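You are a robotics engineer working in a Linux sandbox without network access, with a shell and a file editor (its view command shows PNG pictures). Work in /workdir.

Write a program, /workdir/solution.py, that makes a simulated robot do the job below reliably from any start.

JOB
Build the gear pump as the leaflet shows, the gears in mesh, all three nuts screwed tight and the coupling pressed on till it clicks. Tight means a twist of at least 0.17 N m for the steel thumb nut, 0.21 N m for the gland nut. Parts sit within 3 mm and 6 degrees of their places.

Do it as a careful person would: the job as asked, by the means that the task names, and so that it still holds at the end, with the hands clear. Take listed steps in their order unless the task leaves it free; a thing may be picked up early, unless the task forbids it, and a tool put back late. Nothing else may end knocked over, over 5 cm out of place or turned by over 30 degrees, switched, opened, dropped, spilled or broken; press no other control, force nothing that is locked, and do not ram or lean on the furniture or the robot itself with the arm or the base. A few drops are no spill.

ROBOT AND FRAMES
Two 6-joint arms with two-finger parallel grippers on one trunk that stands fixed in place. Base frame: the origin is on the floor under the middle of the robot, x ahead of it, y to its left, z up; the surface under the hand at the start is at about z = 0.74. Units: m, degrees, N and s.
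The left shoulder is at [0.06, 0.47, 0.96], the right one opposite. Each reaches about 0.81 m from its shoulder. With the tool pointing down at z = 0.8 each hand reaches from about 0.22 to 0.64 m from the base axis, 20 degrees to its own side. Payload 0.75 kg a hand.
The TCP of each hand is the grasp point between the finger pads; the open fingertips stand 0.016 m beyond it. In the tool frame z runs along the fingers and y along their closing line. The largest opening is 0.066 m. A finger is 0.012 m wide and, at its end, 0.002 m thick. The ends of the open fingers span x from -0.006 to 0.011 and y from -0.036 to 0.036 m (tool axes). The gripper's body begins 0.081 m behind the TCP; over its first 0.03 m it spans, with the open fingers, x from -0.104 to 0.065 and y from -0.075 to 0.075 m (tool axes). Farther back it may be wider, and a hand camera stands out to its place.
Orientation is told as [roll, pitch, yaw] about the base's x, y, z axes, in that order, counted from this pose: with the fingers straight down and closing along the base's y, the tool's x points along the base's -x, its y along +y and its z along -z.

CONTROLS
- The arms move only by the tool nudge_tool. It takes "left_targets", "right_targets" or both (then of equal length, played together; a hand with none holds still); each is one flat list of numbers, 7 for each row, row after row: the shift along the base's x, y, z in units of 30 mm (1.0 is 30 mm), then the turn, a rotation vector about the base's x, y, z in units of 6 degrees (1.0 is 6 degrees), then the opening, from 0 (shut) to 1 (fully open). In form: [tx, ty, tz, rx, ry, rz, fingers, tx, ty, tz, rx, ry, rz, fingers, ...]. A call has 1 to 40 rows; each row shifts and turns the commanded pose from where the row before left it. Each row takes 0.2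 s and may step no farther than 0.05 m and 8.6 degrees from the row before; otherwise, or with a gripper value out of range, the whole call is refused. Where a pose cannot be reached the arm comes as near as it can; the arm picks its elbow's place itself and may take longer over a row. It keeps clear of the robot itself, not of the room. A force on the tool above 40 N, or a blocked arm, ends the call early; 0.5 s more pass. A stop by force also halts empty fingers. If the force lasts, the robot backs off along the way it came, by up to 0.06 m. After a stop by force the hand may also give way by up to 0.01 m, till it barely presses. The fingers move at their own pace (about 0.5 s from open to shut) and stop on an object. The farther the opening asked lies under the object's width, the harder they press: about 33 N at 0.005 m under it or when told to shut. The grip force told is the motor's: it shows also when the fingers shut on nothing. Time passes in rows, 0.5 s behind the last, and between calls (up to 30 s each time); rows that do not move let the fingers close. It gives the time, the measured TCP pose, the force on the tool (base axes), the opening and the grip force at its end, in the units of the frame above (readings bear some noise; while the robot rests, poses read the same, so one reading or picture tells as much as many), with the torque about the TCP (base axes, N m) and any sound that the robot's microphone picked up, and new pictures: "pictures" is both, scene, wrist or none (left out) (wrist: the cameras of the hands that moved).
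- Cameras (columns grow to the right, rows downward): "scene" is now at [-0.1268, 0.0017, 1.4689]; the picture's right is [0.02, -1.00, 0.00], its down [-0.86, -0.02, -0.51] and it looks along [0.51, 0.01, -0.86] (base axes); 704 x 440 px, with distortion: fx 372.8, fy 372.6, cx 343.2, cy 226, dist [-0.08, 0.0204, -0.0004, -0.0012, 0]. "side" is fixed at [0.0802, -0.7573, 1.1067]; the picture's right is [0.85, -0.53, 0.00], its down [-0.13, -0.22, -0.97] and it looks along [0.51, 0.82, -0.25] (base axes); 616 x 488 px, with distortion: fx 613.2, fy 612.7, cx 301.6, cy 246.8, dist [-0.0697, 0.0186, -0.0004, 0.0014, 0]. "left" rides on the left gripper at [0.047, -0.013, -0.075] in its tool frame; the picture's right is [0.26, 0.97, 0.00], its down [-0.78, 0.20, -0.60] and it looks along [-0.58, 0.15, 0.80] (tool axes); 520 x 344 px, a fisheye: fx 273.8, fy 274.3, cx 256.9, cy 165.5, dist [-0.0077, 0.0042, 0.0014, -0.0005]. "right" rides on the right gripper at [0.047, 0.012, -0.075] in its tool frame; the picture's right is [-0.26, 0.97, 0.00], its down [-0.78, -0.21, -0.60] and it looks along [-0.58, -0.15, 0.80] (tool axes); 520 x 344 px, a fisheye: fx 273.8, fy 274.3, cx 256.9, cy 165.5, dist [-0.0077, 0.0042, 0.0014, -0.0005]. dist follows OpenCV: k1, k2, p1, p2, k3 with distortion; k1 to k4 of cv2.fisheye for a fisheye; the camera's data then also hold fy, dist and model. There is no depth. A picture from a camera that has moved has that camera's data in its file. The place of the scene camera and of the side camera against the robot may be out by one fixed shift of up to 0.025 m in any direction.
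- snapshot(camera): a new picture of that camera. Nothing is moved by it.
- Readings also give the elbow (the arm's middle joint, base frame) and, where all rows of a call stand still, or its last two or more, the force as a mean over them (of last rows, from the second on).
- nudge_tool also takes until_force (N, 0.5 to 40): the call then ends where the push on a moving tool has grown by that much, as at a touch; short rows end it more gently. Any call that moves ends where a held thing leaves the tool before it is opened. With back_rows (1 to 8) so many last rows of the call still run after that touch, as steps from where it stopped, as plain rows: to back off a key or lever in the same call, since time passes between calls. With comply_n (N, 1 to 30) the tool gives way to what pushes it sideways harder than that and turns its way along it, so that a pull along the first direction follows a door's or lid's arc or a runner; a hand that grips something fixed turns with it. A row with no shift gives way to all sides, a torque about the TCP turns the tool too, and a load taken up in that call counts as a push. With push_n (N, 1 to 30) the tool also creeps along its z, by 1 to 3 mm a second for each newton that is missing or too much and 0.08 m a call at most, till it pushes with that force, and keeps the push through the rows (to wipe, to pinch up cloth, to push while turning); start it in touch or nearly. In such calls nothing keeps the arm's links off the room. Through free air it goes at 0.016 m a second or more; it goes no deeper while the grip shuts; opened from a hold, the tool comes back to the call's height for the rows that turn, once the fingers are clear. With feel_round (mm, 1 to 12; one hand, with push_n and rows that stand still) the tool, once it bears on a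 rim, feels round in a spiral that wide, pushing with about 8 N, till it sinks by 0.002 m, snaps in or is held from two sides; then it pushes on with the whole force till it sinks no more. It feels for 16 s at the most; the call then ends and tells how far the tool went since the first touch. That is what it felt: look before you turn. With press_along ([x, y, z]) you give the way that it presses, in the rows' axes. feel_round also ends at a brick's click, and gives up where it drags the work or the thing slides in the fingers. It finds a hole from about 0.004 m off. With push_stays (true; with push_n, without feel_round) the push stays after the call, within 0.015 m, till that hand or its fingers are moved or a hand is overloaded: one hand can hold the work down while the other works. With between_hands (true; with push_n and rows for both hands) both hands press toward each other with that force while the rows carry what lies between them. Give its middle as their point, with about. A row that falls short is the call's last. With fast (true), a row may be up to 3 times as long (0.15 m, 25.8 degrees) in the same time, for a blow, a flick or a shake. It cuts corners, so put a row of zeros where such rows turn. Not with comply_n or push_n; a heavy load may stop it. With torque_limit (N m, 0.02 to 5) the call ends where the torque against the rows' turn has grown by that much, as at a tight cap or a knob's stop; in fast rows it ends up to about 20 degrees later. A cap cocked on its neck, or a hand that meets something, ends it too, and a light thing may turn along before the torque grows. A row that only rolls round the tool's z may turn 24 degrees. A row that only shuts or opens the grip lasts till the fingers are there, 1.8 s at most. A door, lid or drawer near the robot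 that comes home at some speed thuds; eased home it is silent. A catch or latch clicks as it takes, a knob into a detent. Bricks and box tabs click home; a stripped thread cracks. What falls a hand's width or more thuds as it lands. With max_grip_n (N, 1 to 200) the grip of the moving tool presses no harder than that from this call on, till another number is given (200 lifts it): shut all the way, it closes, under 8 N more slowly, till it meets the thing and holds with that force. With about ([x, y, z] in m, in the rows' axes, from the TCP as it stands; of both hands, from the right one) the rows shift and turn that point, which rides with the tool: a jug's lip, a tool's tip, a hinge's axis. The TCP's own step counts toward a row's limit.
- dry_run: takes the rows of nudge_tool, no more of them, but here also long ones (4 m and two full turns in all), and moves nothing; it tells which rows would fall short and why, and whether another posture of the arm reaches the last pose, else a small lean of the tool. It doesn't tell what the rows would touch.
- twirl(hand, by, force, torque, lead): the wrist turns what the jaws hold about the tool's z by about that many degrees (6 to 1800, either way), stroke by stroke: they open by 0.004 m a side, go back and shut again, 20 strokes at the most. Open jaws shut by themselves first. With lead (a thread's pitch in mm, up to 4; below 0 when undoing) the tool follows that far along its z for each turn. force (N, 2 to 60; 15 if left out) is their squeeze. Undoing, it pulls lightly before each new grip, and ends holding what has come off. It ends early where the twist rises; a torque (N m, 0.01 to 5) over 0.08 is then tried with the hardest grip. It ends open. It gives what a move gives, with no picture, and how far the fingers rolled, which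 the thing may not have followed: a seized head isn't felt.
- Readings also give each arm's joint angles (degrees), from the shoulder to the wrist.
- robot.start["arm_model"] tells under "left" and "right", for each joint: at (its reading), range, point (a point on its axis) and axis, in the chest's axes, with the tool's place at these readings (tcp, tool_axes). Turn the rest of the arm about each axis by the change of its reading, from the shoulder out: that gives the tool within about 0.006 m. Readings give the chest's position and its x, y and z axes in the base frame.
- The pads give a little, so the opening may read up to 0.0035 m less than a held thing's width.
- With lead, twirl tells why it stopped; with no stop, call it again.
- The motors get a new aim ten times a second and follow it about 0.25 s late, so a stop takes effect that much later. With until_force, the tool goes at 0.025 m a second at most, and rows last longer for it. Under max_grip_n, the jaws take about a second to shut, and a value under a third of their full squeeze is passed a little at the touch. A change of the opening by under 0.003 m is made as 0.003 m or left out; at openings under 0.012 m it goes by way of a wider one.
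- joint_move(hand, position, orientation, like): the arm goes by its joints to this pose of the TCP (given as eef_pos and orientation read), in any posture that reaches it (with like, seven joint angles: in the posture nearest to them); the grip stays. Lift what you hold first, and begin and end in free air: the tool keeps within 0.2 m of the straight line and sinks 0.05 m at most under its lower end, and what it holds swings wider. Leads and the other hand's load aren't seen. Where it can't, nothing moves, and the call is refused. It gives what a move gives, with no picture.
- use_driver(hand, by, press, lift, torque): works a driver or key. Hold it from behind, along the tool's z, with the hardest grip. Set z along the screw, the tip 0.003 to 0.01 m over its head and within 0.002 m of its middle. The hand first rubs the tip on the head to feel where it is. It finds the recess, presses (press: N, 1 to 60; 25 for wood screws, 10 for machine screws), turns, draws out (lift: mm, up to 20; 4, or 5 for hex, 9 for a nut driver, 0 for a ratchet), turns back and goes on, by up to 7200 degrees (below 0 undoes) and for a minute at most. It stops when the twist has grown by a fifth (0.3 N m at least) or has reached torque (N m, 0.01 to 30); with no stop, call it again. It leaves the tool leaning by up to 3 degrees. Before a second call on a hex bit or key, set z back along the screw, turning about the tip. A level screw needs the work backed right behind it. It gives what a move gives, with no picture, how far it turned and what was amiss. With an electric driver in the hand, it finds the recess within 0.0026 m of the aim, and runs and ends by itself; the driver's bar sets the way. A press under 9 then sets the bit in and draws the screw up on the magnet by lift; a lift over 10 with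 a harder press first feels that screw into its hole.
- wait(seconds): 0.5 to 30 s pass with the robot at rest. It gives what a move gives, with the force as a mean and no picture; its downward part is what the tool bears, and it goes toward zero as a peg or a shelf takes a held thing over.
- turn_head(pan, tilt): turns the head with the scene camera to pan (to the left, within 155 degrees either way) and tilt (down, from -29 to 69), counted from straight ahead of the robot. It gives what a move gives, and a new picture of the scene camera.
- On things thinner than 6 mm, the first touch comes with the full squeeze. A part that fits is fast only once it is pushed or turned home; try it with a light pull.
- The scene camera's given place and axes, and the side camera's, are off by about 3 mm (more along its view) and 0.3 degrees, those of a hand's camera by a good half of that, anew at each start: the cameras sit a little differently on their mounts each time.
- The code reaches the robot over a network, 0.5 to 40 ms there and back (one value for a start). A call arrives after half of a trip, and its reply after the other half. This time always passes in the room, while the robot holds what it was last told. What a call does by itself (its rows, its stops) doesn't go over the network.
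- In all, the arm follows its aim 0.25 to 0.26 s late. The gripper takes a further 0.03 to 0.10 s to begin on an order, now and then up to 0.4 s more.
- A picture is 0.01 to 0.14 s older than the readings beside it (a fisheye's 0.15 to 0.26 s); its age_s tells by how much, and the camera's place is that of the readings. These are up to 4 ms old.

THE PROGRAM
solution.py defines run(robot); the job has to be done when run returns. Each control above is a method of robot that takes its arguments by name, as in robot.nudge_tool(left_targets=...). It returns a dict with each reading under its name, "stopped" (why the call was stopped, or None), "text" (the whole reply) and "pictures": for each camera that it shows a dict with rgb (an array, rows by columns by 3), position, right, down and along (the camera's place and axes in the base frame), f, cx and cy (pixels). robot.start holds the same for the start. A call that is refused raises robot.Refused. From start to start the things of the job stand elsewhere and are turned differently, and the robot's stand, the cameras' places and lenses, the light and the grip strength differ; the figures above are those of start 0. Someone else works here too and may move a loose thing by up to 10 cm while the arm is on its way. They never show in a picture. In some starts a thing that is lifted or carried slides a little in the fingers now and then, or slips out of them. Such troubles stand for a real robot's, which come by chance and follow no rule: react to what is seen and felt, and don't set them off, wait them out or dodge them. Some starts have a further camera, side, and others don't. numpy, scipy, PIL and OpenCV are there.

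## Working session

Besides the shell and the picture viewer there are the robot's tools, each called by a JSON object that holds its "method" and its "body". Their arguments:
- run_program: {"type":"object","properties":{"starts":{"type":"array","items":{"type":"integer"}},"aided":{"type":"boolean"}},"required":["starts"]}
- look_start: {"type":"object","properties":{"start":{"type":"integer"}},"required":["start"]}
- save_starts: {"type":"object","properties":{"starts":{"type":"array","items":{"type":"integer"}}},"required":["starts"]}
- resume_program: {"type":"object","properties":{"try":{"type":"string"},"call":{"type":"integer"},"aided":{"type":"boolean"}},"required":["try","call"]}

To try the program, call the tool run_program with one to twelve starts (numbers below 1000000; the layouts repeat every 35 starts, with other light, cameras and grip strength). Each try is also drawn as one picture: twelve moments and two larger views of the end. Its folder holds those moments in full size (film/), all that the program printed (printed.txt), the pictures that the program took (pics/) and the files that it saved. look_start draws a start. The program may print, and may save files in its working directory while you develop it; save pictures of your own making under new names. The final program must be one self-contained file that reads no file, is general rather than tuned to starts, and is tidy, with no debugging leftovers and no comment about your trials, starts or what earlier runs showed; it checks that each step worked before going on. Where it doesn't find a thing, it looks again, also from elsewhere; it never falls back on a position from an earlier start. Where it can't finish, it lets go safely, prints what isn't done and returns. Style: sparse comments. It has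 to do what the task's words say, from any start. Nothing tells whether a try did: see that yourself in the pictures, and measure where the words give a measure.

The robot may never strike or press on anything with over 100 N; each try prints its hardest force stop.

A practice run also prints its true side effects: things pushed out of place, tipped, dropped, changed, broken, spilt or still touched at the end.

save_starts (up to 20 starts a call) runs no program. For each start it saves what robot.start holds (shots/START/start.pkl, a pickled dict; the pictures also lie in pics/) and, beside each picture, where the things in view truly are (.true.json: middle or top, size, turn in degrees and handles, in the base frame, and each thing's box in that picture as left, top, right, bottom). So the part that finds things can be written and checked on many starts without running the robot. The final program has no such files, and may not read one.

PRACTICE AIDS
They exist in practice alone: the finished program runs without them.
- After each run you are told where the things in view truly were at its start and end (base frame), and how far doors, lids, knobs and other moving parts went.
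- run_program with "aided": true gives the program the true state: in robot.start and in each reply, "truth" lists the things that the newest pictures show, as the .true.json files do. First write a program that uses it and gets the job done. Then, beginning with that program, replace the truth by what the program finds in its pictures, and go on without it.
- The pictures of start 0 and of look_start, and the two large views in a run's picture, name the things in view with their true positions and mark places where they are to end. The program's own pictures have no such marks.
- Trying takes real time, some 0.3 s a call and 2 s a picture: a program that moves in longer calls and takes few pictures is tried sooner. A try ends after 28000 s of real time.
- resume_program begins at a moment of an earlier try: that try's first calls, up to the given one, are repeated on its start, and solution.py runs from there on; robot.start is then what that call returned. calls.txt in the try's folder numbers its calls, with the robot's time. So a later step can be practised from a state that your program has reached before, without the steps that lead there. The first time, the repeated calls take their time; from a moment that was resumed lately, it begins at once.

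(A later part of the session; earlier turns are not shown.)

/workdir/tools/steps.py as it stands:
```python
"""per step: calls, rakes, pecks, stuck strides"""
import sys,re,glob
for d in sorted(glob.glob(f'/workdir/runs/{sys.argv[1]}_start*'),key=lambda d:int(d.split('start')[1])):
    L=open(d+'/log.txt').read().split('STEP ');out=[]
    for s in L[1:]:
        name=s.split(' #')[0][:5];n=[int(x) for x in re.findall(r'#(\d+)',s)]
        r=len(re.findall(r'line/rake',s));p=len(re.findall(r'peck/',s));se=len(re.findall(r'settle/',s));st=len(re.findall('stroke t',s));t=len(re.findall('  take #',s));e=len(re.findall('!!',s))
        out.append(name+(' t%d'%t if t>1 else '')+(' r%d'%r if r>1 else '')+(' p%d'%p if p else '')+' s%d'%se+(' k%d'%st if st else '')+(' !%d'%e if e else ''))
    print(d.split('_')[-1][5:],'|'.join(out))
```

{"method": "run_program", "body": {"starts": [0,5,13,14,17,18,19,20], "aided": true}}

```text
start 0: the program ran to its end; ended at 360 s after 259 calls; force stops 0; side effects: none; picture: runs/047_start0/film.png
truly, at the start (base frame, m): dowel pin middle [0.585, 0.25, 0.76], turned -90.0 degrees; dowel pin middle [0.585, 0.202, 0.76], turned -90.0 degrees; carbon bush middle [0.416, 0.087, 0.747], turned -119.0 degrees; carbon bush middle [0.363, 0.126, 0.747], turned -54.0 degrees; gear case middle [0.494, -0.177, 0.748], turned -93.0 degrees; drive gear middle [0.585, 0.364, 0.785], turned -79.0 degrees; idler gear middle [0.585, 0.304, 0.766], turned -79.0 degrees; pump cover middle [0.658, -0.192, 0.752], turned -77.0 degrees; shaft seal middle [0.473, 0.183, 0.747], turned -88.0 degrees; steel thumb nut middle [0.388, -0.088, 0.75], turned -84.0 degrees; steel thumb nut middle [0.313, -0.071, 0.75], turned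 -68.0 degrees; gland nut middle [0.362, -0.218, 0.75], turned -69.0 degrees; shaft coupling middle [0.389, 0.285, 0.752], turned -64.0 degrees
truly, at the end (base frame, m): dowel pin middle [0.589, 0.066, 0.786], turned 167.0 degrees; dowel pin middle [0.589, -0.006, 0.786], turned -180.0 degrees; carbon bush middle [0.575, 0.017, 0.775], turned -174.0 degrees; carbon bush middle [0.575, 0.042, 0.775], turned 54.0 degrees; gear case middle [0.494, -0.177, 0.748], turned -93.0 degrees; drive gear middle [0.585, 0.364, 0.785], turned -79.0 degrees; idler gear middle [0.585, 0.304, 0.766], turned -79.0 degrees; pump cover middle [0.658, -0.192, 0.752], turned -77.0 degrees; shaft seal middle [0.473, 0.183, 0.747], turned -88.0 degrees; steel thumb nut middle [0.388, -0.088, 0.75], turned -84.0 degrees; steel thumb nut middle [0.313, -0.071, 0.75], turned -68.0 degrees; gland nut middle [0.362, -0.218, 0.75], turned -69.0 degrees; shaft coupling middle [0.389, 0.285, 0.752], turned -64.0 degrees
#256 stopped: dev stop
#259 not done: gear case, drive gear, idler gear, cover, thumb nut, thumb nut, seal, gland nut, coupling

start 5: the program ran to its end; ended at 295 s after 203 calls; force stops 0; side effects: none; picture: runs/047_start5/film.png
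truly, at the start (base frame, m): dowel pin middle [0.585, 0.25, 0.76], turned -90.0 degrees; dowel pin middle [0.585, 0.202, 0.76], turned -90.0 degrees; carbon bush middle [0.43, 0.082, 0.747], turned -83.0 degrees; carbon bush middle [0.373, 0.184, 0.747], turned -74.0 degrees; gear case middle [0.531, -0.209, 0.748], turned -91.0 degrees; drive gear middle [0.585, 0.364, 0.785], turned -79.0 degrees; idler gear middle [0.585, 0.304, 0.766], turned -79.0 degrees; pump cover middle [0.652, -0.167, 0.752], turned -80.0 degrees; shaft seal middle [0.503, 0.219, 0.747], turned -97.0 degrees; steel thumb nut middle [0.46, -0.081, 0.75], turned -98.0 degrees; steel thumb nut middle [0.333, -0.065, 0.75], turned -74.0 degrees; gland nut middle [0.359, -0.205, 0.75], turned -59.0 degrees; shaft coupling middle [0.51, 0.399, 0.752], turned -106.0 degrees
truly, at the end (base frame, m): dowel pin middle [0.589, 0.066, 0.786], turned 166.0 degrees; dowel pin middle [0.589, -0.006, 0.786], turned -177.0 degrees; carbon bush middle [0.575, 0.018, 0.775], turned 14.0 degrees; carbon bush middle [0.575, 0.043, 0.775], turned 22.0 degrees; gear case middle [0.531, -0.209, 0.748], turned -91.0 degrees; drive gear middle [0.585, 0.364, 0.785], turned -79.0 degrees; idler gear middle [0.585, 0.304, 0.766], turned -79.0 degrees; pump cover middle [0.652, -0.167, 0.752], turned -80.0 degrees; shaft seal middle [0.503, 0.219, 0.747], turned -97.0 degrees; steel thumb nut middle [0.46, -0.081, 0.75], turned -98.0 degrees; steel thumb nut middle [0.333, -0.065, 0.75], turned -74.0 degrees; gland nut middle [0.359, -0.205, 0.75], turned -59.0 degrees; shaft coupling middle [0.51, 0.399, 0.752], turned -106.0 degrees
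#200 stopped: dev stop
#203 not done: gear case, drive gear, idler gear, cover, thumb nut, thumb nut, seal, gland nut, coupling

start 13: the program ran to its end; ended at 295 s after 206 calls; force stops 0; side effects: none; picture: runs/047_start13/film.png
truly, at the start (base frame, m): dowel pin middle [0.585, 0.25, 0.76], turned -90.0 degrees; dowel pin middle [0.585, 0.202, 0.76], turned -90.0 degrees; carbon bush middle [0.418, 0.069, 0.747], turned -70.0 degrees; carbon bush middle [0.508, 0.156, 0.747], turned -84.0 degrees; gear case middle [0.531, -0.219, 0.748], turned -89.0 degrees; drive gear middle [0.585, 0.364, 0.785], turned -79.0 degrees; idler gear middle [0.585, 0.304, 0.766], turned -79.0 degrees; pump cover middle [0.65, -0.168, 0.752], turned -70.0 degrees; shaft seal middle [0.383, 0.246, 0.747], turned -53.0 degrees; steel thumb nut middle [0.363, -0.007, 0.75], turned -71.0 degrees; steel thumb nut middle [0.393, -0.056, 0.75], turned -121.0 degrees; gland nut middle [0.368, -0.234, 0.75], turned -120.0 degrees; shaft coupling middle [0.434, 0.292, 0.752], turned -105.0 degrees
truly, at the end (base frame, m): dowel pin middle [0.589, 0.066, 0.786], turned 164.0 degrees; dowel pin middle [0.589, -0.006, 0.786], turned 179.0 degrees; carbon bush middle [0.575, 0.017, 0.775], turned 21.0 degrees; carbon bush middle [0.575, 0.042, 0.775], turned -134.0 degrees; gear case middle [0.531, -0.219, 0.748], turned -89.0 degrees; drive gear middle [0.585, 0.364, 0.785], turned -79.0 degrees; idler gear middle [0.585, 0.304, 0.766], turned -79.0 degrees; pump cover middle [0.65, -0.168, 0.752], turned -70.0 degrees; shaft seal middle [0.383, 0.246, 0.747], turned -53.0 degrees; steel thumb nut middle [0.363, -0.007, 0.75], turned -71.0 degrees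; steel thumb nut middle [0.393, -0.056, 0.75], turned -121.0 degrees; gland nut middle [0.368, -0.234, 0.75], turned -120.0 degrees; shaft coupling middle [0.434, 0.292, 0.752], turned -105.0 degrees
#203 stopped: dev stop
#206 not done: gear case, drive gear, idler gear, cover, thumb nut, thumb nut, seal, gland nut, coupling

start 14: the program ran to its end; ended at 273 s after 190 calls; force stops 0; side effects: none; picture: runs/047_start14/film.png
truly, at the start (base frame, m): dowel pin middle [0.585, 0.25, 0.76], turned -90.0 degrees; dowel pin middle [0.585, 0.202, 0.76], turned -90.0 degrees; carbon bush middle [0.398, 0.089, 0.747], turned -77.0 degrees; carbon bush middle [0.505, 0.214, 0.747], turned -107.0 degrees; gear case middle [0.501, -0.146, 0.748], turned -96.0 degrees; drive gear middle [0.585, 0.364, 0.785], turned -79.0 degrees; idler gear middle [0.585, 0.304, 0.766], turned -79.0 degrees; pump cover middle [0.656, -0.183, 0.752], turned -127.0 degrees; shaft seal middle [0.443, 0.21, 0.747], turned -83.0 degrees; steel thumb nut middle [0.483, -0.01, 0.75], turned -108.0 degrees; steel thumb nut middle [0.425, -0.18, 0.75], turned -99.0 degrees; gland nut middle [0.449, -0.278, 0.75], turned -78.0 degrees; shaft coupling middle [0.378, 0.33, 0.752], turned -86.0 degrees
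truly, at the end (base frame, m): dowel pin middle [0.589, 0.066, 0.786], turned 166.0 degrees; dowel pin middle [0.589, -0.006, 0.786], turned -179.0 degrees; carbon bush middle [0.575, 0.017, 0.775], turned -123.0 degrees; carbon bush middle [0.575, 0.043, 0.775], turned -160.0 degrees; gear case middle [0.501, -0.146, 0.748], turned -96.0 degrees; drive gear middle [0.585, 0.364, 0.785], turned -79.0 degrees; idler gear middle [0.585, 0.304, 0.766], turned -79.0 degrees; pump cover middle [0.656, -0.183, 0.752], turned -127.0 degrees; shaft seal middle [0.443, 0.21, 0.747], turned -83.0 degrees; steel thumb nut middle [0.483, -0.01, 0.75], turned -108.0 degrees; steel thumb nut middle [0.425, -0.18, 0.75], turned -99.0 degrees; gland nut middle [0.449, -0.278, 0.75], turned -78.0 degrees; shaft coupling middle [0.378, 0.33, 0.752], turned -86.0 degrees
#187 stopped: dev stop
#190 not done: gear case, drive gear, idler gear, cover, thumb nut, thumb nut, seal, gland nut, coupling

start 17: the program ran to its end; ended at 299 s after 208 calls; force stops 0; side effects: none; picture: runs/047_start17/film.png
truly, at the start (base frame, m): dowel pin middle [0.585, 0.25, 0.76], turned -90.0 degrees; dowel pin middle [0.585, 0.202, 0.76], turned -90.0 degrees; carbon bush middle [0.516, 0.186, 0.747], turned -94.0 degrees; carbon bush middle [0.506, 0.236, 0.747], turned -82.0 degrees; gear case middle [0.524, -0.186, 0.748], turned -87.0 degrees; drive gear middle [0.585, 0.364, 0.785], turned -79.0 degrees; idler gear middle [0.585, 0.304, 0.766], turned -79.0 degrees; pump cover middle [0.646, -0.174, 0.752], turned -102.0 degrees; shaft seal middle [0.437, 0.231, 0.747], turned -85.0 degrees; steel thumb nut middle [0.396, -0.137, 0.75], turned -53.0 degrees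; steel thumb nut middle [0.512, -0.085, 0.75], turned -109.0 degrees; gland nut middle [0.437, -0.232, 0.75], turned -74.0 degrees; shaft coupling middle [0.555, 0.413, 0.752], turned -68.0 degrees
truly, at the end (base frame, m): dowel pin middle [0.589, 0.066, 0.786], turned 166.0 degrees; dowel pin middle [0.589, -0.006, 0.786], turned -176.0 degrees; carbon bush middle [0.575, 0.043, 0.775], turned -153.0 degrees; carbon bush middle [0.575, 0.018, 0.775], turned -147.0 degrees; gear case middle [0.524, -0.186, 0.748], turned -87.0 degrees; drive gear middle [0.585, 0.364, 0.785], turned -79.0 degrees; idler gear middle [0.585, 0.304, 0.766], turned -79.0 degrees; pump cover middle [0.646, -0.174, 0.752], turned -102.0 degrees; shaft seal middle [0.437, 0.231, 0.747], turned -85.0 degrees; steel thumb nut middle [0.396, -0.137, 0.75], turned -53.0 degrees; steel thumb nut middle [0.512, -0.085, 0.75], turned -109.0 degrees; gland nut middle [0.437, -0.232, 0.75], turned -74.0 degrees; shaft coupling middle [0.555, 0.413, 0.752], turned -68.0 degrees
#82 bush: the bush isn't where it was
#205 stopped: dev stop
#208 not done: gear case, drive gear, idler gear, cover, thumb nut, thumb nut, seal, gland nut, coupling

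start 18: the program ran to its end; ended at 305 s after 213 calls; force stops 0; side effects: none; picture: runs/047_start18/film.png
truly, at the start (base frame, m): dowel pin middle [0.585, 0.25, 0.76], turned -90.0 degrees; dowel pin middle [0.585, 0.202, 0.76], turned -90.0 degrees; carbon bush middle [0.38, 0.135, 0.747], turned -66.0 degrees; carbon bush middle [0.502, 0.164, 0.747], turned -86.0 degrees; gear case middle [0.515, -0.126, 0.748], turned -80.0 degrees; drive gear middle [0.585, 0.364, 0.785], turned -79.0 degrees; idler gear middle [0.585, 0.304, 0.766], turned -79.0 degrees; pump cover middle [0.655, -0.089, 0.752], turned -118.0 degrees; shaft seal middle [0.397, 0.287, 0.747], turned -109.0 degrees; steel thumb nut middle [0.437, -0.1, 0.75], turned -117.0 degrees; steel thumb nut middle [0.358, -0.131, 0.75], turned -65.0 degrees; gland nut middle [0.496, -0.268, 0.75], turned -113.0 degrees; shaft coupling middle [0.456, 0.318, 0.752], turned -117.0 degrees
truly, at the end (base frame, m): dowel pin middle [0.589, 0.066, 0.786], turned 162.0 degrees; dowel pin middle [0.589, -0.006, 0.786], turned 176.0 degrees; carbon bush middle [0.575, 0.017, 0.775], turned -126.0 degrees; carbon bush middle [0.575, 0.042, 0.775], turned -141.0 degrees; gear case middle [0.515, -0.126, 0.748], turned -80.0 degrees; drive gear middle [0.585, 0.364, 0.785], turned -79.0 degrees; idler gear middle [0.585, 0.304, 0.766], turned -79.0 degrees; pump cover middle [0.655, -0.089, 0.752], turned -118.0 degrees; shaft seal middle [0.397, 0.287, 0.747], turned -109.0 degrees; steel thumb nut middle [0.437, -0.1, 0.75], turned -117.0 degrees; steel thumb nut middle [0.358, -0.131, 0.75], turned -65.0 degrees; gland nut middle [0.496, -0.268, 0.75], turned -113.0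 degrees; shaft coupling middle [0.456, 0.318, 0.752], turned -117.0 degrees
#210 stopped: dev stop
#213 not done: gear case, drive gear, idler gear, cover, thumb nut, thumb nut, seal, gland nut, coupling

start 19: the program ran to its end; ended at 262 s after 175 calls; force stops 0; side effects: none; picture: runs/047_start19/film.png
truly, at the start (base frame, m): dowel pin middle [0.585, 0.25, 0.76], turned -90.0 degrees; dowel pin middle [0.585, 0.202, 0.76], turned -90.0 degrees; carbon bush middle [0.515, 0.189, 0.747], turned -92.0 degrees; carbon bush middle [0.463, 0.187, 0.747], turned -111.0 degrees; gear case middle [0.516, -0.19, 0.748], turned -100.0 degrees; drive gear middle [0.585, 0.364, 0.785], turned -79.0 degrees; idler gear middle [0.585, 0.304, 0.766], turned -79.0 degrees; pump cover middle [0.614, -0.134, 0.752], turned -88.0 degrees; shaft seal middle [0.513, 0.319, 0.747], turned -88.0 degrees; steel thumb nut middle [0.419, -0.052, 0.75], turned -64.0 degrees; steel thumb nut middle [0.347, -0.089, 0.75], turned -86.0 degrees; gland nut middle [0.388, -0.242, 0.75], turned -72.0 degrees; shaft coupling middle [0.432, 0.327, 0.752], turned -57.0 degrees
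truly, at the end (base frame, m): dowel pin middle [0.589, 0.066, 0.786], turned 164.0 degrees; dowel pin middle [0.589, -0.006, 0.786], turned -175.0 degrees; carbon bush middle [0.575, 0.043, 0.775], turned -1.0 degrees; carbon bush middle [0.575, 0.018, 0.775], turned -22.0 degrees; gear case middle [0.516, -0.19, 0.748], turned -100.0 degrees; drive gear middle [0.585, 0.364, 0.785], turned -79.0 degrees; idler gear middle [0.585, 0.304, 0.766], turned -79.0 degrees; pump cover middle [0.614, -0.134, 0.752], turned -88.0 degrees; shaft seal middle [0.513, 0.319, 0.747], turned -88.0 degrees; steel thumb nut middle [0.419, -0.052, 0.75], turned -64.0 degrees; steel thumb nut middle [0.347, -0.089, 0.75], turned -86.0 degrees; gland nut middle [0.388, -0.242, 0.75], turned -72.0 degrees; shaft coupling middle [0.432, 0.327, 0.752], turned -57.0 degrees
#172 stopped: dev stop
#175 not done: gear case, drive gear, idler gear, cover, thumb nut, thumb nut, seal, gland nut, coupling

start 20: the program ran to its end; ended at 389 s after 264 calls; force stops 5, the hardest at 40 N; side effects: none; picture: runs/047_start20/film.png
truly, at the start (base frame, m): dowel pin middle [0.585, 0.25, 0.76], turned -90.0 degrees; dowel pin middle [0.585, 0.202, 0.76], turned -90.0 degrees; carbon bush middle [0.539, 0.224, 0.747], turned -92.0 degrees; carbon bush middle [0.473, 0.138, 0.747], turned -60.0 degrees; gear case middle [0.491, -0.116, 0.748], turned -95.0 degrees; drive gear middle [0.585, 0.364, 0.785], turned -79.0 degrees; idler gear middle [0.585, 0.304, 0.766], turned -79.0 degrees; pump cover middle [0.682, -0.185, 0.752], turned -77.0 degrees; shaft seal middle [0.53, 0.35, 0.747], turned -55.0 degrees; steel thumb nut middle [0.36, -0.013, 0.75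], turned -124.0 degrees; steel thumb nut middle [0.557, -0.128, 0.75], turned -52.0 degrees; gland nut middle [0.372, -0.157, 0.75], turned -112.0 degrees; shaft coupling middle [0.39, 0.236, 0.752], turned -115.0 degrees
truly, at the end (base frame, m): dowel pin middle [0.585, 0.25, 0.76], turned -90.0 degrees; dowel pin middle [0.585, 0.202, 0.76], turned -90.0 degrees; carbon bush middle [0.575, 0.018, 0.775], turned -151.0 degrees; carbon bush middle [0.576, 0.042, 0.786], turned -31.0 degrees; gear case middle [0.491, -0.116, 0.748], turned -95.0 degrees; drive gear middle [0.585, 0.364, 0.785], turned -79.0 degrees; idler gear middle [0.585, 0.304, 0.766], turned -79.0 degrees; pump cover middle [0.682, -0.185, 0.752], turned -77.0 degrees; shaft seal middle [0.53, 0.35, 0.747], turned -55.0 degrees; steel thumb nut middle [0.36, -0.013, 0.75], turned -124.0 degrees; steel thumb nut middle [0.557, -0.128, 0.75], turned -52.0 degrees; gland nut middle [0.372, -0.157, 0.75], turned -112.0 degrees; shaft coupling middle [0.39, 0.236, 0.752], turned -115.0 degrees
#93 bush: the bush isn't where it was
#127 bush: stopped in row 4 (left hand): the force on the tool passed its limit at 40 N (the readings are from after the stop); the commanded pose is now the measured one
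#143 bush: stopped in row 4 (left hand): the force on the tool passed its limit at 40 N (the readings are from after the stop); the commanded pose is now the measured one
#161 bush: stopped in row 4 (left hand): the force on the tool passed its limit at 40 N (the readings are from after the stop); the commanded pose is now the measured one
#179 bush: stopped in row 4 (left hand): the force on the tool passed its limit at 40 N (the readings are from after the stop); the commanded pose is now the measured one
#206 bush: stopped in row 4 (left hand): the force on the tool passed its limit at 40 N (the readings are from after the stop); the commanded pose is now the measured one
#236 bush: there's no room for the bush
#258 bush: there's no room for the bush
#258 stopped: the bush couldn't be put on
#264 not done: bush, dowel pin, dowel pin, gear case, drive gear, idler gear, cover, thumb nut, thumb nut, seal, gland nut, coupling
```

```bash
cd /workdir; python3 tools/steps.py 047; cat tools/lg.sh; tools/lg.sh 047_start20 88 165 | cut -c1-220
```

```text
0 bush s0|bush s0|dowel r6 s10|dowel s2|gear  s0 !2
5 bush s0|bush s0|dowel r2 s1|dowel s5|gear  s0 !2
13 bush s4|bush s0|dowel r2 s1|dowel s2|gear  s0 !2
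14 bush s0|bush s0|dowel s2|dowel s2|gear  s0 !2
17 bush s0|bush t2 r2 s0 !1|dowel s1|dowel s1|gear  s0 !2
18 bush s0|bush s0|dowel r3 s11|dowel s2|gear  s0 !2
19 bush s0|bush s0|dowel s2|dowel s2|gear  s0 !2
20 bush s4|bush t2 r7 s8 !10
#!/bin/sh
# lg.sh RUN FROM TO : the log between two call numbers, shortened
awk -v a="$2" -v b="${3:-99999}" '{ if (match($0,/#[0-9]+/)) n=substr($0,RSTART+1,RLENGTH-1)+0; if (n>=a && n<=b) print }' runs/$1/log.txt | sed -e 's/  */ /g' -e 's/\[ /[/g' -e 's/\. / /g' -e 's/\.\]/]/g' -e 's/mine-true/d/' -e 's/TRUE at/T/' | cut -c1-200
 survey #89 bush [487.5 -560 0 ] T [0 -12] foot 28 tilt 0 yaw -151.0 | d [-78.6 -587 -28.2]
 survey #89 gear case [484.5 -105.8 -5.8] T [-84 -146] foot 0 tilt 0 yaw -95.0 | d [2.4 1.2 0 ]
 survey #89 cover [673.6 -173.5 11.6] T [107 -215] foot 0 tilt 0 yaw -77.0 | d [0.5 2.6 -0.4]
 survey #89 thumb nut [355.5 -5 0 ] T [-215 -43] foot 0 tilt 0 yaw -124.0 | d [4.4 -1 -0.2]
 survey #89 thumb nut [555 -119 0] T [-18 -158] foot 0 tilt 0 yaw -52.0 | d [6.9 0 -0.2]
 survey #89 seal [520.5 356.5 0 ] T [-45 320] foot 0 tilt 0 yaw -55.0 | d [-0.7 -2.5 0 ]
 survey #89 gland nut [364.5 -147.5 0 ] T [-203 -187] foot 0 tilt 0 yaw -112.0 | d [1.4 0.5 -0.2]
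 survey #89 coupling [382.5 245.5 0 ] T [-185 206] foot 0 tilt 0 yaw -115.0 | d [1.3 0.5 0 ]
 take #89 bush right heading -85 lean 35 put None [487.5 -560 0 ]
 fit #93 spot bush [0.7 -1 0.1 -0 0 0 ] 0.09 5 pic 25 NO T [0 -12] foot 28 tilt 0 yaw -151.0 | d [-78.6 -587 -28.2]
!! #93 bush: the bush isn't where it was
 survey #97 bush [463.5 146.5 0 ] T [-102 108] foot 0 tilt 0 yaw -60.0 | d [-0.7 -0.5 -0.2]
 survey #97 gear case [670.9 -174.2 15.5] T [-84 -146] foot 0 tilt 0 yaw -95.0 | d [188.8 -67.2 0 ]
 survey #97 cover None T [107 -215] foot 0 tilt 0 yaw -77.0 | d [-107 215 57.6]
 survey #97 thumb nut [355.5 -5 0 ] T [-215 -43] foot 0 tilt 0 yaw -124.0 | d [4.4 -1 -0.2]
 survey #97 thumb nut [555 -119 0] T [-18 -158] foot 0 tilt 0 yaw -52.0 | d [6.9 0 -0.2]
 survey #97 seal [520.5 356.5 0 ] T [-45 320] foot 0 tilt 0 yaw -55.0 | d [-0.7 -2.5 0 ]
 survey #97 gland nut [364.5 -147.5 0 ] T [-203 -187] foot 0 tilt 0 yaw -112.0 | d [1.4 0.5 -0.2]
 survey #97 coupling [382.5 245.5 0 ] T [-185 206] foot 0 tilt 0 yaw -115.0 | d [1.3 0.5 0 ]
 take #97 bush left heading -105 lean 42 put -16 [463.5 146.5 0 ]
 fit #101 spot bush [0.3 -0.7 -1.7 0.3 -0.1 -0 ] 0.92 58 pic 26 ok T [-102 108] foot 0 tilt 0 yaw -60.0 | d [-0.4 -1.2 -1.9]
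 fit #104 spot bush [0.3 -0 0.5 0 -0 0 ] 0.89 75 pic 27 ok T [-102 108] foot 0 tilt 0 yaw -60.0 | d [-0.1 -1.2 -1.4]
 fit #106 spot bush [-0.2 0.2 0.1 -0 -0 0 ] 0.78 67 pic 28 ok T [-102 108] foot 0 tilt 0 yaw -60.0 | d [-0.3 -1 -1.4]
 shut #107 [3.9 -2.1 1 ] w 14.5 33.3
 fit #110 held bush [0 0.2 3.8 2.4 -0.7 -0 ] 0.82 41 pic 29 near 0.26 far 0.82 lean 45.0 T [-98 106] foot 54 tilt 1 yaw -75.0 | d [-0.2 -0 -0.9]
 insert #110 bush
 #114 line/hover [-3.1 0.5 28.5] [0 7.7 -0 ] F [1 -0 4]
 fit #115 jig [-0.2 0.1 -0.3 0 0 -0.1] 0.91 390 pic 30 ok
 fit #115 held bush [-0.1 0.1 -0.1 0.6 -0.1 -0 ] 0.71 37 pic 31 near 0.71 far 0.71 lean 45.7 T [0 13] foot 69 tilt 6 yaw 14.0 | d [-2.1 0.5 0.1]
 #116 line/insert [-4.9 -0.1 18.4] [-0.2 8 -0.1] F [1 -2 4]
 #117 line/hover [-5.7 -0.2 9.8] [-0.1 8 -0 ] F [2 -1 3]
 fit #118 jig [-0.2 -0.1 -0 -0 0.1 0 ] 0.86 383 pic 32 ok
 fit #118 held bush [-0 0 0.1 -0.5 0.3 -0 ] 0.62 31 pic 33 near 0.62 far 0.63 lean 45.1 T [-3 13] foot 50 tilt 6 yaw 14.0 | d [-1.6 0.7 0.3]
 #119 line/rake [-5.4 -0.5 3.5] [0.1 8 -0.1] F [-11 12 3]
 #120 rake/insert [-3.2 -0.9 0.3] [-0.1 7.8 -0.2] F [-10 11 8]
 #121 slide/rake [-2.9 -0.8 0.2] [-0.1 7.7 -0.2] F [-10 10 5]
 #122 slide/rake [-1.7 -0.5 -1.9] [-0.2 7.7 -0.2] F [-11 12 5]
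 #123 slide/rake [-1.4 -0.5 -2.1] [0 7.9 -0.3] F [-17 17 8]
 #124 slide/rake [-1.4 -0.4 -2.1] [0.1 8.1 -0.3] F [-21 18 9]
 #125 slide/rake [-1.3 -0.4 -2.2] [0.3 8.4 -0.2] F [-20 18 11]
 # 126 nudge_tool | stopped in row 4 (left hand): the force on the tool passed its limit at 40 N (the readings are from after the stop); the commanded pose is now the measured one
 #127 slide/rake [-1.7 -0.4 -1.9] [0.4 8.7 -0.1] F [0 -0 -0]
!! #127 bush: stopped in row 4 (left hand): the force on the tool passed its limit at 40 N (the readings are from after the stop); the commanded pose is now the measured one
 insert #127 bush
 #131 line/hover [-2.1 0.5 27.9] [-0.1 7.9 0.2] F [1 -3 3]
 fit #132 jig [-0 0.3 -0.1 -0 0 0 ] 0.90 391 pic 34 ok
 fit #132 held bush [-0 0.2 0 0.6 -0.1 -0 ] 0.77 38 pic 35 near 0.77 far 0.75 lean 45.7 T [0 12] foot 68 tilt 6 yaw 15.0 | d [-1.5 1 0.2]
 #133 line/insert [-6 0.5 16.7] [-0 8 0] F [8 -10 -0]
 #134 line/hover [-5.5 -0.1 10.9] [-0 7.8 0 ] F [-9 9 4]
 fit #135 jig [-0.3 -0.1 0.3 0 0.1 0 ] 0.85 390 pic 36 ok
 fit #135 held bush [-0.1 0.1 0 0.1 0.2 -0 ] 0.72 36 pic 37 near 0.72 far 0.70 lean 45.8 T [-2 13] foot 51 tilt 6 yaw 15.0 | d [-2.3 0.6 0.5]
 #136 line/rake [-4.2 -0.7 5.2] [-0.2 7.6 -0.1] F [-5 6 3]
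 #137 rake/insert [-3.1 -0.9 0.2] [-0.1 7.5 -0.2] F [-11 11 6]
 #138 slide/rake [-2.7 -0.1 -1.9] [-0.1 7.6 -0.2] F [-9 10 4]
 #139 slide/rake [-1.7 -0.2 -2.2] [0 7.6 -0.3] F [-15 16 6]
 #140 slide/rake [-1.5 -0.3 -2.3] [0.1 7.8 -0.2] F [-19 18 10]
 #141 slide/rake [-1.5 -0.3 -2.3] [0.1 7.9 -0.1] F [-19 18 9]
 # 142 nudge_tool | stopped in row 4 (left hand): the force on the tool passed its limit at 40 N (the readings are from after the stop); the commanded pose is now the measured one
 #143 slide/rake [-1.8 -0.2 -2 ] [0.4 8.5 0.2] F [-1 1 -0]
!! #143 bush: stopped in row 4 (left hand): the force on the tool passed its limit at 40 N (the readings are from after the stop); the commanded pose is now the measured one
 insert #143 bush
 #147 line/hover [-3.2 -1.1 28.4] [-0.1 7.9 -0.2] F [2 -2 3]
 fit #148 jig [0.1 -0 -0.1 0 0 0 ] 0.90 388 pic 38 ok
 fit #148 held bush [-0 0.1 0 -0.2 0.3 -0 ] 0.78 39 pic 39 near 0.78 far 0.75 lean 45.6 T [-1 12] foot 68 tilt 6 yaw 15.0 | d [-1.8 0.4 0.8]
 #149 line/insert [-5.5 0.5 17.9] [-0.1 7.7 0.1] F [2 -3 3]
 #150 line/hover [-5.6 0.6 10.3] [0.1 8 0.3] F [-10 10 3]
 fit #151 jig [0 0.1 0.2 0 0 -0 ] 0.85 388 pic 40 ok
 fit #151 held bush [-0 0.1 0 0.1 0.1 -0 ] 0.65 32 pic 41 near 0.65 far 0.65 lean 45.6 T [-2 14] foot 50 tilt 6 yaw 15.0 | d [-2.3 0.1 1.1]
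 #152 line/rake [-4.7 -1.1 5.2] [-0.2 7.7 -0.1] F [-2 3 4]
 #153 rake/insert [-3 -0.8 0.1] [-0.1 8 -0.2] F [-6 6 4]
 #154 slide/rake [-3.1 -0.4 -1.8] [-0.1 8.1 -0.2] F [-10 11 4]
 #155 slide/rake [-2 -0.4 -2.2] [-0 8 -0.3] F [-15 15 6]
 #156 slide/rake [-1.9 -0.5 -2.3] [0.1 8.2 -0.2] F [-17 17 8]
 #157 slide/rake [-1.8 -0.4 -2.3] [0.1 8.2 -0.2] F [-17 16 7]
 #158 slide/rake [-1.8 -0.5 -2.2] [0.3 8.5 -0.3] F [-20 18 12]
 #159 slide/rake [-1.7 -0.5 -2.3] [0.3 8.5 -0.3] F [-29 24 14]
 # 160 nudge_tool | stopped in row 4 (left hand): the force on the tool passed its limit at 40 N (the readings are from after the stop); the commanded pose is now the measured one
 #161 slide/rake [-2 -0.5 -1.9] [0.6 8.7 -0.2] F [5 -6 -2]
!! #161 bush: stopped in row 4 (left hand): the force on the tool passed its limit at 40 N (the readings are from after the stop); the commanded pose is now the measured one
 insert #161 bush
 #165 line/hover [-2.1 -0.8 29.5] [-0.2 7.9 0.1] F [2 -2 5]
```

```bash
cd /workdir && tools/lg.sh 047_start20 0 88 | grep -v "jig\|survey #.. \(seal\|gland\|coup\|thumb\)" | cut -c1-170 | head -70; echo ......; tools/lg.sh 047_start20 200 264 | grep -v "fit #... jig" | cut -c1-170
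```

```text
 survey #7 bush [487.5 -560 0 ] T [-102 108] foot 0 tilt 0 yaw -60.0 | d [23.4 -707 -0.2]
 survey #7 bush [531 230.5 0 ] T [-36 194] foot 0 tilt 0 yaw -92.0 | d [0.8 -2.5 -0.2]
 survey #7 gear case [484.5 -105.8 -5.8] T [-84 -146] foot 0 tilt 0 yaw -95.0 | d [2.4 1.2 0 ]
 survey #7 cover [673.6 -173.5 11.6] T [107 -215] foot 0 tilt 0 yaw -77.0 | d [0.5 2.6 -0.4]
 survey #7 thumb nut [355.5 -5 0 ] T [-215 -43] foot 0 tilt 0 yaw -124.0 | d [4.4 -1 -0.2]
 survey #7 thumb nut [555 -119 0] T [-18 -158] foot 0 tilt 0 yaw -52.0 | d [6.9 0 -0.2]
 survey #7 seal [520.5 356.5 0 ] T [-45 320] foot 0 tilt 0 yaw -55.0 | d [-0.7 -2.5 0 ]
 survey #7 gland nut [364.5 -147.5 0 ] T [-203 -187] foot 0 tilt 0 yaw -112.0 | d [1.4 0.5 -0.2]
 survey #7 coupling [382.5 245.5 0 ] T [-185 206] foot 0 tilt 0 yaw -115.0 | d [1.3 0.5 0 ]
 fit #43 spot drive gear [-0 -0.4 -0.2 -0 -0 28.2] 0.67 67 pic 12 ok T [10 334] foot 4 tilt 0 yaw -79.0 | d [-1.8 0.3 -1.7]
 fit #43 spot idler gear [-0.2 -0.4 -0.2 -0 -0 27.7] 0.57 53 pic 13 ok T [10 274] foot 4 tilt 0 yaw -79.0 | d [-1.9 0.3 -2 ]
 rack [8.2 255.3 -1.1 0.1 0 -0 ] teeth [np.float64(-7.9), np.float64(-8.3)]
STEP bush #43 t74
 take #43 bush left heading 38 lean 42 put -21 [531 230.5 0 ]
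 fit #47 spot bush [-3.2 1.4 -0.6 0.1 -0.1 -0 ] 0.91 58 pic 14 ok T [-36 194] foot 0 tilt 0 yaw -92.0 | d [-2.4 -1.1 -0.8]
 fit #50 spot bush [-0.7 -0.5 0.3 0 -0 -0 ] 0.81 70 pic 15 ok T [-36 194] foot 0 tilt 0 yaw -92.0 | d [-3.1 -1.6 -0.5]
 fit #52 spot bush [0.1 -0.2 -0.2 0 -0 0 ] 0.85 72 pic 16 ok T [-36 194] foot 0 tilt 0 yaw -92.0 | d [-3 -1.8 -0.7]
 shut #53 [1.1 -0.2 -1.1] w 14.7 32.9
 fit #56 held bush [0.5 0.4 1.3 0.4 -0.4 0 ] 0.83 40 pic 17 near 0.83 far 0.83 lean 41.4 T [-36 193] foot 52 tilt 0 yaw -94.0 | d [-2.5 -0.7 -0.8]
 insert #56 bush
 #60 line/hover [-1.8 0.8 28.3] [0.2 8.1 0.1] F [1 0 3]
 fit #61 held bush [-0.1 -0.1 0.2 -1.7 2.1 -0 ] 0.81 40 pic 19 near 0.81 far 0.82 lean 44.0 T [0 -11] foot 68 tilt 9 yaw -154.0 | d [-0.8 -0.2 0.5]
 #62 line/insert [-5 -0.9 17.1] [0.2 8.2 -0.1] F [16 -17 -5]
 #63 line/hover [-5.7 -0.3 10 ] [0.1 8.2 -0.1] F [2 -3 3]
 fit #64 held bush [-0.1 -0.1 0.2 -0.1 0.2 0 ] 0.68 32 pic 21 near 0.68 far 0.72 lean 44.3 T [-3 -11] foot 50 tilt 7 yaw -154.0 | d [-1.6 0 0.6]
 #65 line/rake [-4.7 -0.4 4 ] [-0.1 8 0.1] F [2 -3 3]
 #66 rake/insert [-2.7 -1 0.3] [-0.1 7.8 0 ] F [-11 11 5]
 #67 slide/rake [-2 -0.5 -0.6] [-0.2 7.7 0.1] F [-9 9 3]
 #68 slide/rake [-1.2 -0.8 -2.3] [-0.1 7.8 -0.1] F [-14 13 5]
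 #69 ease/rake [-1.2 -0.8 -2.3] [0 7.8 -0.2] F [-7 7 7]
 #70 ease/rake [-1.2 -0.8 -2.3] [0.1 7.9 -0.2] F [-16 17 6]
 #71 slide/rake [-1 -0.8 -2.3] [0.1 8 -0.2] F [-19 19 8]
 #72 ease/rake [-0.9 -0.8 -2.4] [0 8 -0.3] F [-5 4 10]
 #73 ease/rake [-0.8 -0.8 -2.4] [0.1 8.1 -0.3] F [-10 8 7]
 #74 slide/rake [-0.4 -0.5 -2.4] [0.1 8 -0.3] F [-11 10 9]
 #75 ease/rake [-0.4 -0.5 -2.5] [0.1 7.9 -0.3] F [2 -4 10]
 #76 level/insert [-0.6 -0.8 -2 ] [0.1 -0 0.3] F [8 -8 -4]
 #77 settle/insert [-0.4 -0.7 -2.3] [0.2 -0.4 0.1] F [-3 0 10]
 #78 settle/insert [-0.7 -0.7 -2.1] [-0 -0.3 -0.3] F [6 -8 1]
 #79 settle/insert [-0.3 -0.5 -2.2] [0.1 -0.7 0.7] F [-1 -2 9]
 #80 settle/insert [0.2 -0.6 -2.3] [0.1 -0.2 -0.6] F [-8 5 10]
 fit #81 held bush [-0.1 0 -0.2 -1 1.4 -0 ] 0.73 20 pic 22 near 0.73 far 0.72 lean 46.0 T [0 -13] foot 39 tilt 1 yaw -156.0 | d [-0.2 -0.1 0.2]
 release #81 bush
 fit #85 shade [0 0 0 0 0 0] 0.00 0 pic 24 -> 0.0 T [0 -12] foot 28 tilt 0 yaw -151.0 | d [0 -0.5 -0.2]
STEP bush #85 t129
 relay #85 bush
......
 #200 ease/rake [0.4 -0.3 -2.1] [0.6 8.5 -0.1] F [-7 4 14]
 #201 ease/rake [0.9 -0.3 -2 ] [0.6 8.4 -0.1] F [-13 10 12]
 #202 slide/rake [1.1 -0.3 -1.8] [0.5 8.3 -0.2] F [-24 22 14]
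 #203 ease/rake [1.2 -0.3 -1.8] [0.7 8.2 -0.2] F [-10 6 14]
 #204 ease/rake [1.3 -0.3 -1.8] [0.6 8.7 -0.1] F [-26 20 14]
 # 205 nudge_tool | stopped in row 4 (left hand): the force on the tool passed its limit at 40 N (the readings are from after the stop); the commanded pose is now the mea
 #206 slide/rake [1.4 -0.2 -1.7] [0.7 8.8 -0.1] F [-0 1 0]
!! #206 bush: stopped in row 4 (left hand): the force on the tool passed its limit at 40 N (the readings are from after the stop); the commanded pose is now the measured 
 insert #206 bush
 #210 line/hover [-2.3 1.1 29.7] [-0 7.9 0.2] F [2 -2 3]
 fit #211 held bush [0.6 2.8 0.8 14.6 -3.7 -0 ] 0.88 42 pic 51 near 0.47 far 0.88 lean 60.2 T [-1 14] foot 68 tilt 23 yaw 19.0 | d [-3.5 1 1.5]
 #212 line/insert [-5 0.8 18.1] [-0.2 8.1 0.4] F [9 -10 -8]
 #213 line/hover [-6.5 0.8 8.6] [0 8 0] F [-0 1 3]
 fit #214 held bush [-0 0.1 -0 -0 -0.2 0 ] 0.88 42 pic 53 near 0.88 far 0.88 lean 60.2 T [-1 14] foot 48 tilt 8 yaw 17.0 | d [-4 0.9 0.9]
 #215 line/rake [-4.3 -0.4 3.6] [-0.1 8.1 0.1] F [-6 8 5]
 #216 rake/insert [-3.7 -0.4 -2 ] [0.1 8 0.1] F [-7 8 6]
 #217 slide/rake [-3.2 -0.5 -2.1] [0.1 8 0.1] F [-16 16 10]
 #218 slide/rake [-3.1 -0.4 -2 ] [0.2 8.1 0.1] F [-19 18 13]
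 #219 slide/rake [-3 -0.4 -2.1] [0.3 8.1 0.2] F [-22 20 14]
 #220 slide/rake [-2.8 -0.4 -2.1] [0.3 8.1 0.3] F [-23 19 14]
 #221 slide/rake [0.9 -0.1 -1.8] [0.5 7.9 0.2] F [-18 16 13]
 #222 ease/rake [2.2 -0.5 -1.9] [0.4 7.6 -0.4] F [-9 7 12]
 #223 ease/rake [2.2 -0.5 -1.8] [0.3 7.7 -0.4] F [-15 14 12]
 #224 slide/rake [2.4 -0.6 -1.8] [0.4 7.9 -0.6] F [-17 16 13]
 #225 ease/rake [2.7 -0.5 -2.1] [0.1 7.6 -0.2] F [-5 1 11]
 #226 ease/rake [2.8 -0.4 -2.1] [0.2 7.5 -0.3] F [-13 11 11]
 #227 level/insert [1 -0.1 -2.6] [0 -0.3 -0.2] F [4 -4 3]
 #228 settle/insert [0.7 -0.1 -2.6] [0.1 -0.8 -0.1] F [4 -3 4]
 #229 settle/insert [-0.4 -0.2 -2.8] [0.2 -0.6 -0.1] F [4 -3 4]
 #230 settle/insert [-0.4 -0.2 -2.8] [-0 -0.6 0.7] F [1 -0 5]
 #231 settle/insert [1.9 -1 -2.5] [-0.3 -0.8 -0.7] F [-1 1 3]
 fit #232 held bush [0 0 0.8 6.6 -1.6 0 ] 0.48 13 pic 54 near 0.48 far 0.70 lean 67.0 T [1 12] foot 37 tilt 27 yaw 21.0 | d [0.1 -0.8 -1 ]
 #233 line/rise [-0.1 -0.3 5.4] [0 6.4 -0.7] F [6 -7 -8]
 #234 line/insert [-5.3 0.8 17.9] [0.1 7.9 0 ] F [8 -8 -9]
 #235 line/hover [-5.2 0.8 9.9] [-0.1 7.9 0.2] F [-6 9 5]
 fit #236 held bush [0.3 -0 -1.7 2.1 -1.2 0.1] 0.66 33 pic 56 near 0.66 far 0.71 lean 69.3 T [-3 15] foot 48 tilt 28 yaw 22.0 | d [-1.3 -0.5 -2.1]
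 set_aside #236 bush
!! #236 bush: there's no room for the bush
 insert #236 bush
 #240 line/hover [-2.4 1 28.3] [0.1 7.8 0.1] F [-8 8 6]
 fit #241 held bush [0.2 0.8 1.5 15.3 -4.1 -0 ] 0.71 34 pic 58 near 0.43 far 0.71 lean 85.2 T [0 13] foot 69 tilt 26 yaw 22.0 | d [-2.5 0.9 -1 ]
 #242 line/insert [-5.2 -1 18.9] [-0.1 8.1 0 ] F [2 -2 3]
 #243 line/hover [-5 -0.8 11 ] [0.1 7.6 -0 ] F [-6 7 6]
 fit #244 held bush [0.1 -0 0.1 0.2 -0.3 0 ] 0.68 31 pic 60 near 0.68 far 0.76 lean 85.5 T [-2 13] foot 53 tilt 10 yaw 19.0 | d [-2.5 -0.5 -1 ]
 #245 line/rake [-5.2 -1.1 4 ] [0 8 0.1] F [-6 7 6]
 #246 rake/insert [-4.4 -0.6 -1.5] [-0.1 7.8 0.1] F [-7 8 7]
 #247 slide/rake [-3.3 -1 -1.8] [-0.2 7.7 0.2] F [-8 8 6]
 #248 slide/rake [-2.3 -0.4 -2.7] [-0.3 7.7 0.2] F [-7 8 5]
 #249 level/insert [0.2 -3.5 0.5] [0.5 -0.6 -0.3] F [-11 12 14]
 #250 settle/insert [0.3 -2.7 0.6] [0.1 -0.7 -0 ] F [1 -1 6]
 #251 settle/insert [-0 -1.9 0.6] [-0.6 -0.8 0.2] F [6 -6 4]
 #252 settle/insert [-0.2 -0.5 0.8] [-0.4 -0.7 1 ] F [-1 2 7]
 #253 settle/insert [-0.1 -3.4 0.4] [-0.5 -0.6 -1 ] F [-6 5 7]
 fit #254 held bush [0 -0.1 -0.1 0.7 -0.2 0 ] 1.00 11 pic 61 near 1.00 far 1.00 lean 86.2 T [1 10] foot 44 tilt 1 yaw 18.0 | d [-2.2 -0.8 -1.8]
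 #255 line/rise [-0.3 -3.7 7.9] [-0.3 0.1 -1.1] F [7 -9 -11]
 #256 line/insert [-5.4 0.3 17.9] [-0.1 7.6 0 ] F [7 -9 -9]
 #257 line/hover [-6.7 0.8 9.5] [-0.1 8 0 ] F [-7 8 6]
 fit #258 held bush [-0.1 -0.2 0.2 0.3 -0.1 -0 ] 0.71 33 pic 63 near 0.71 far 0.82 lean 86.5 T [-3 14] foot 51 tilt 9 yaw 19.0 | d [-2 0.3 -0.7]
 set_aside #258 bush
!! #258 bush: there's no room for the bush
!! #258 stopped: the bush couldn't be put on
 set_aside #258 bush
 release #258 bush
!! #264 not done: bush, dowel pin, dowel pin, gear case, drive gear, idler gear, cover, thumb nut, thumb nut, seal, gland nut, coupling
END #264 t389
```

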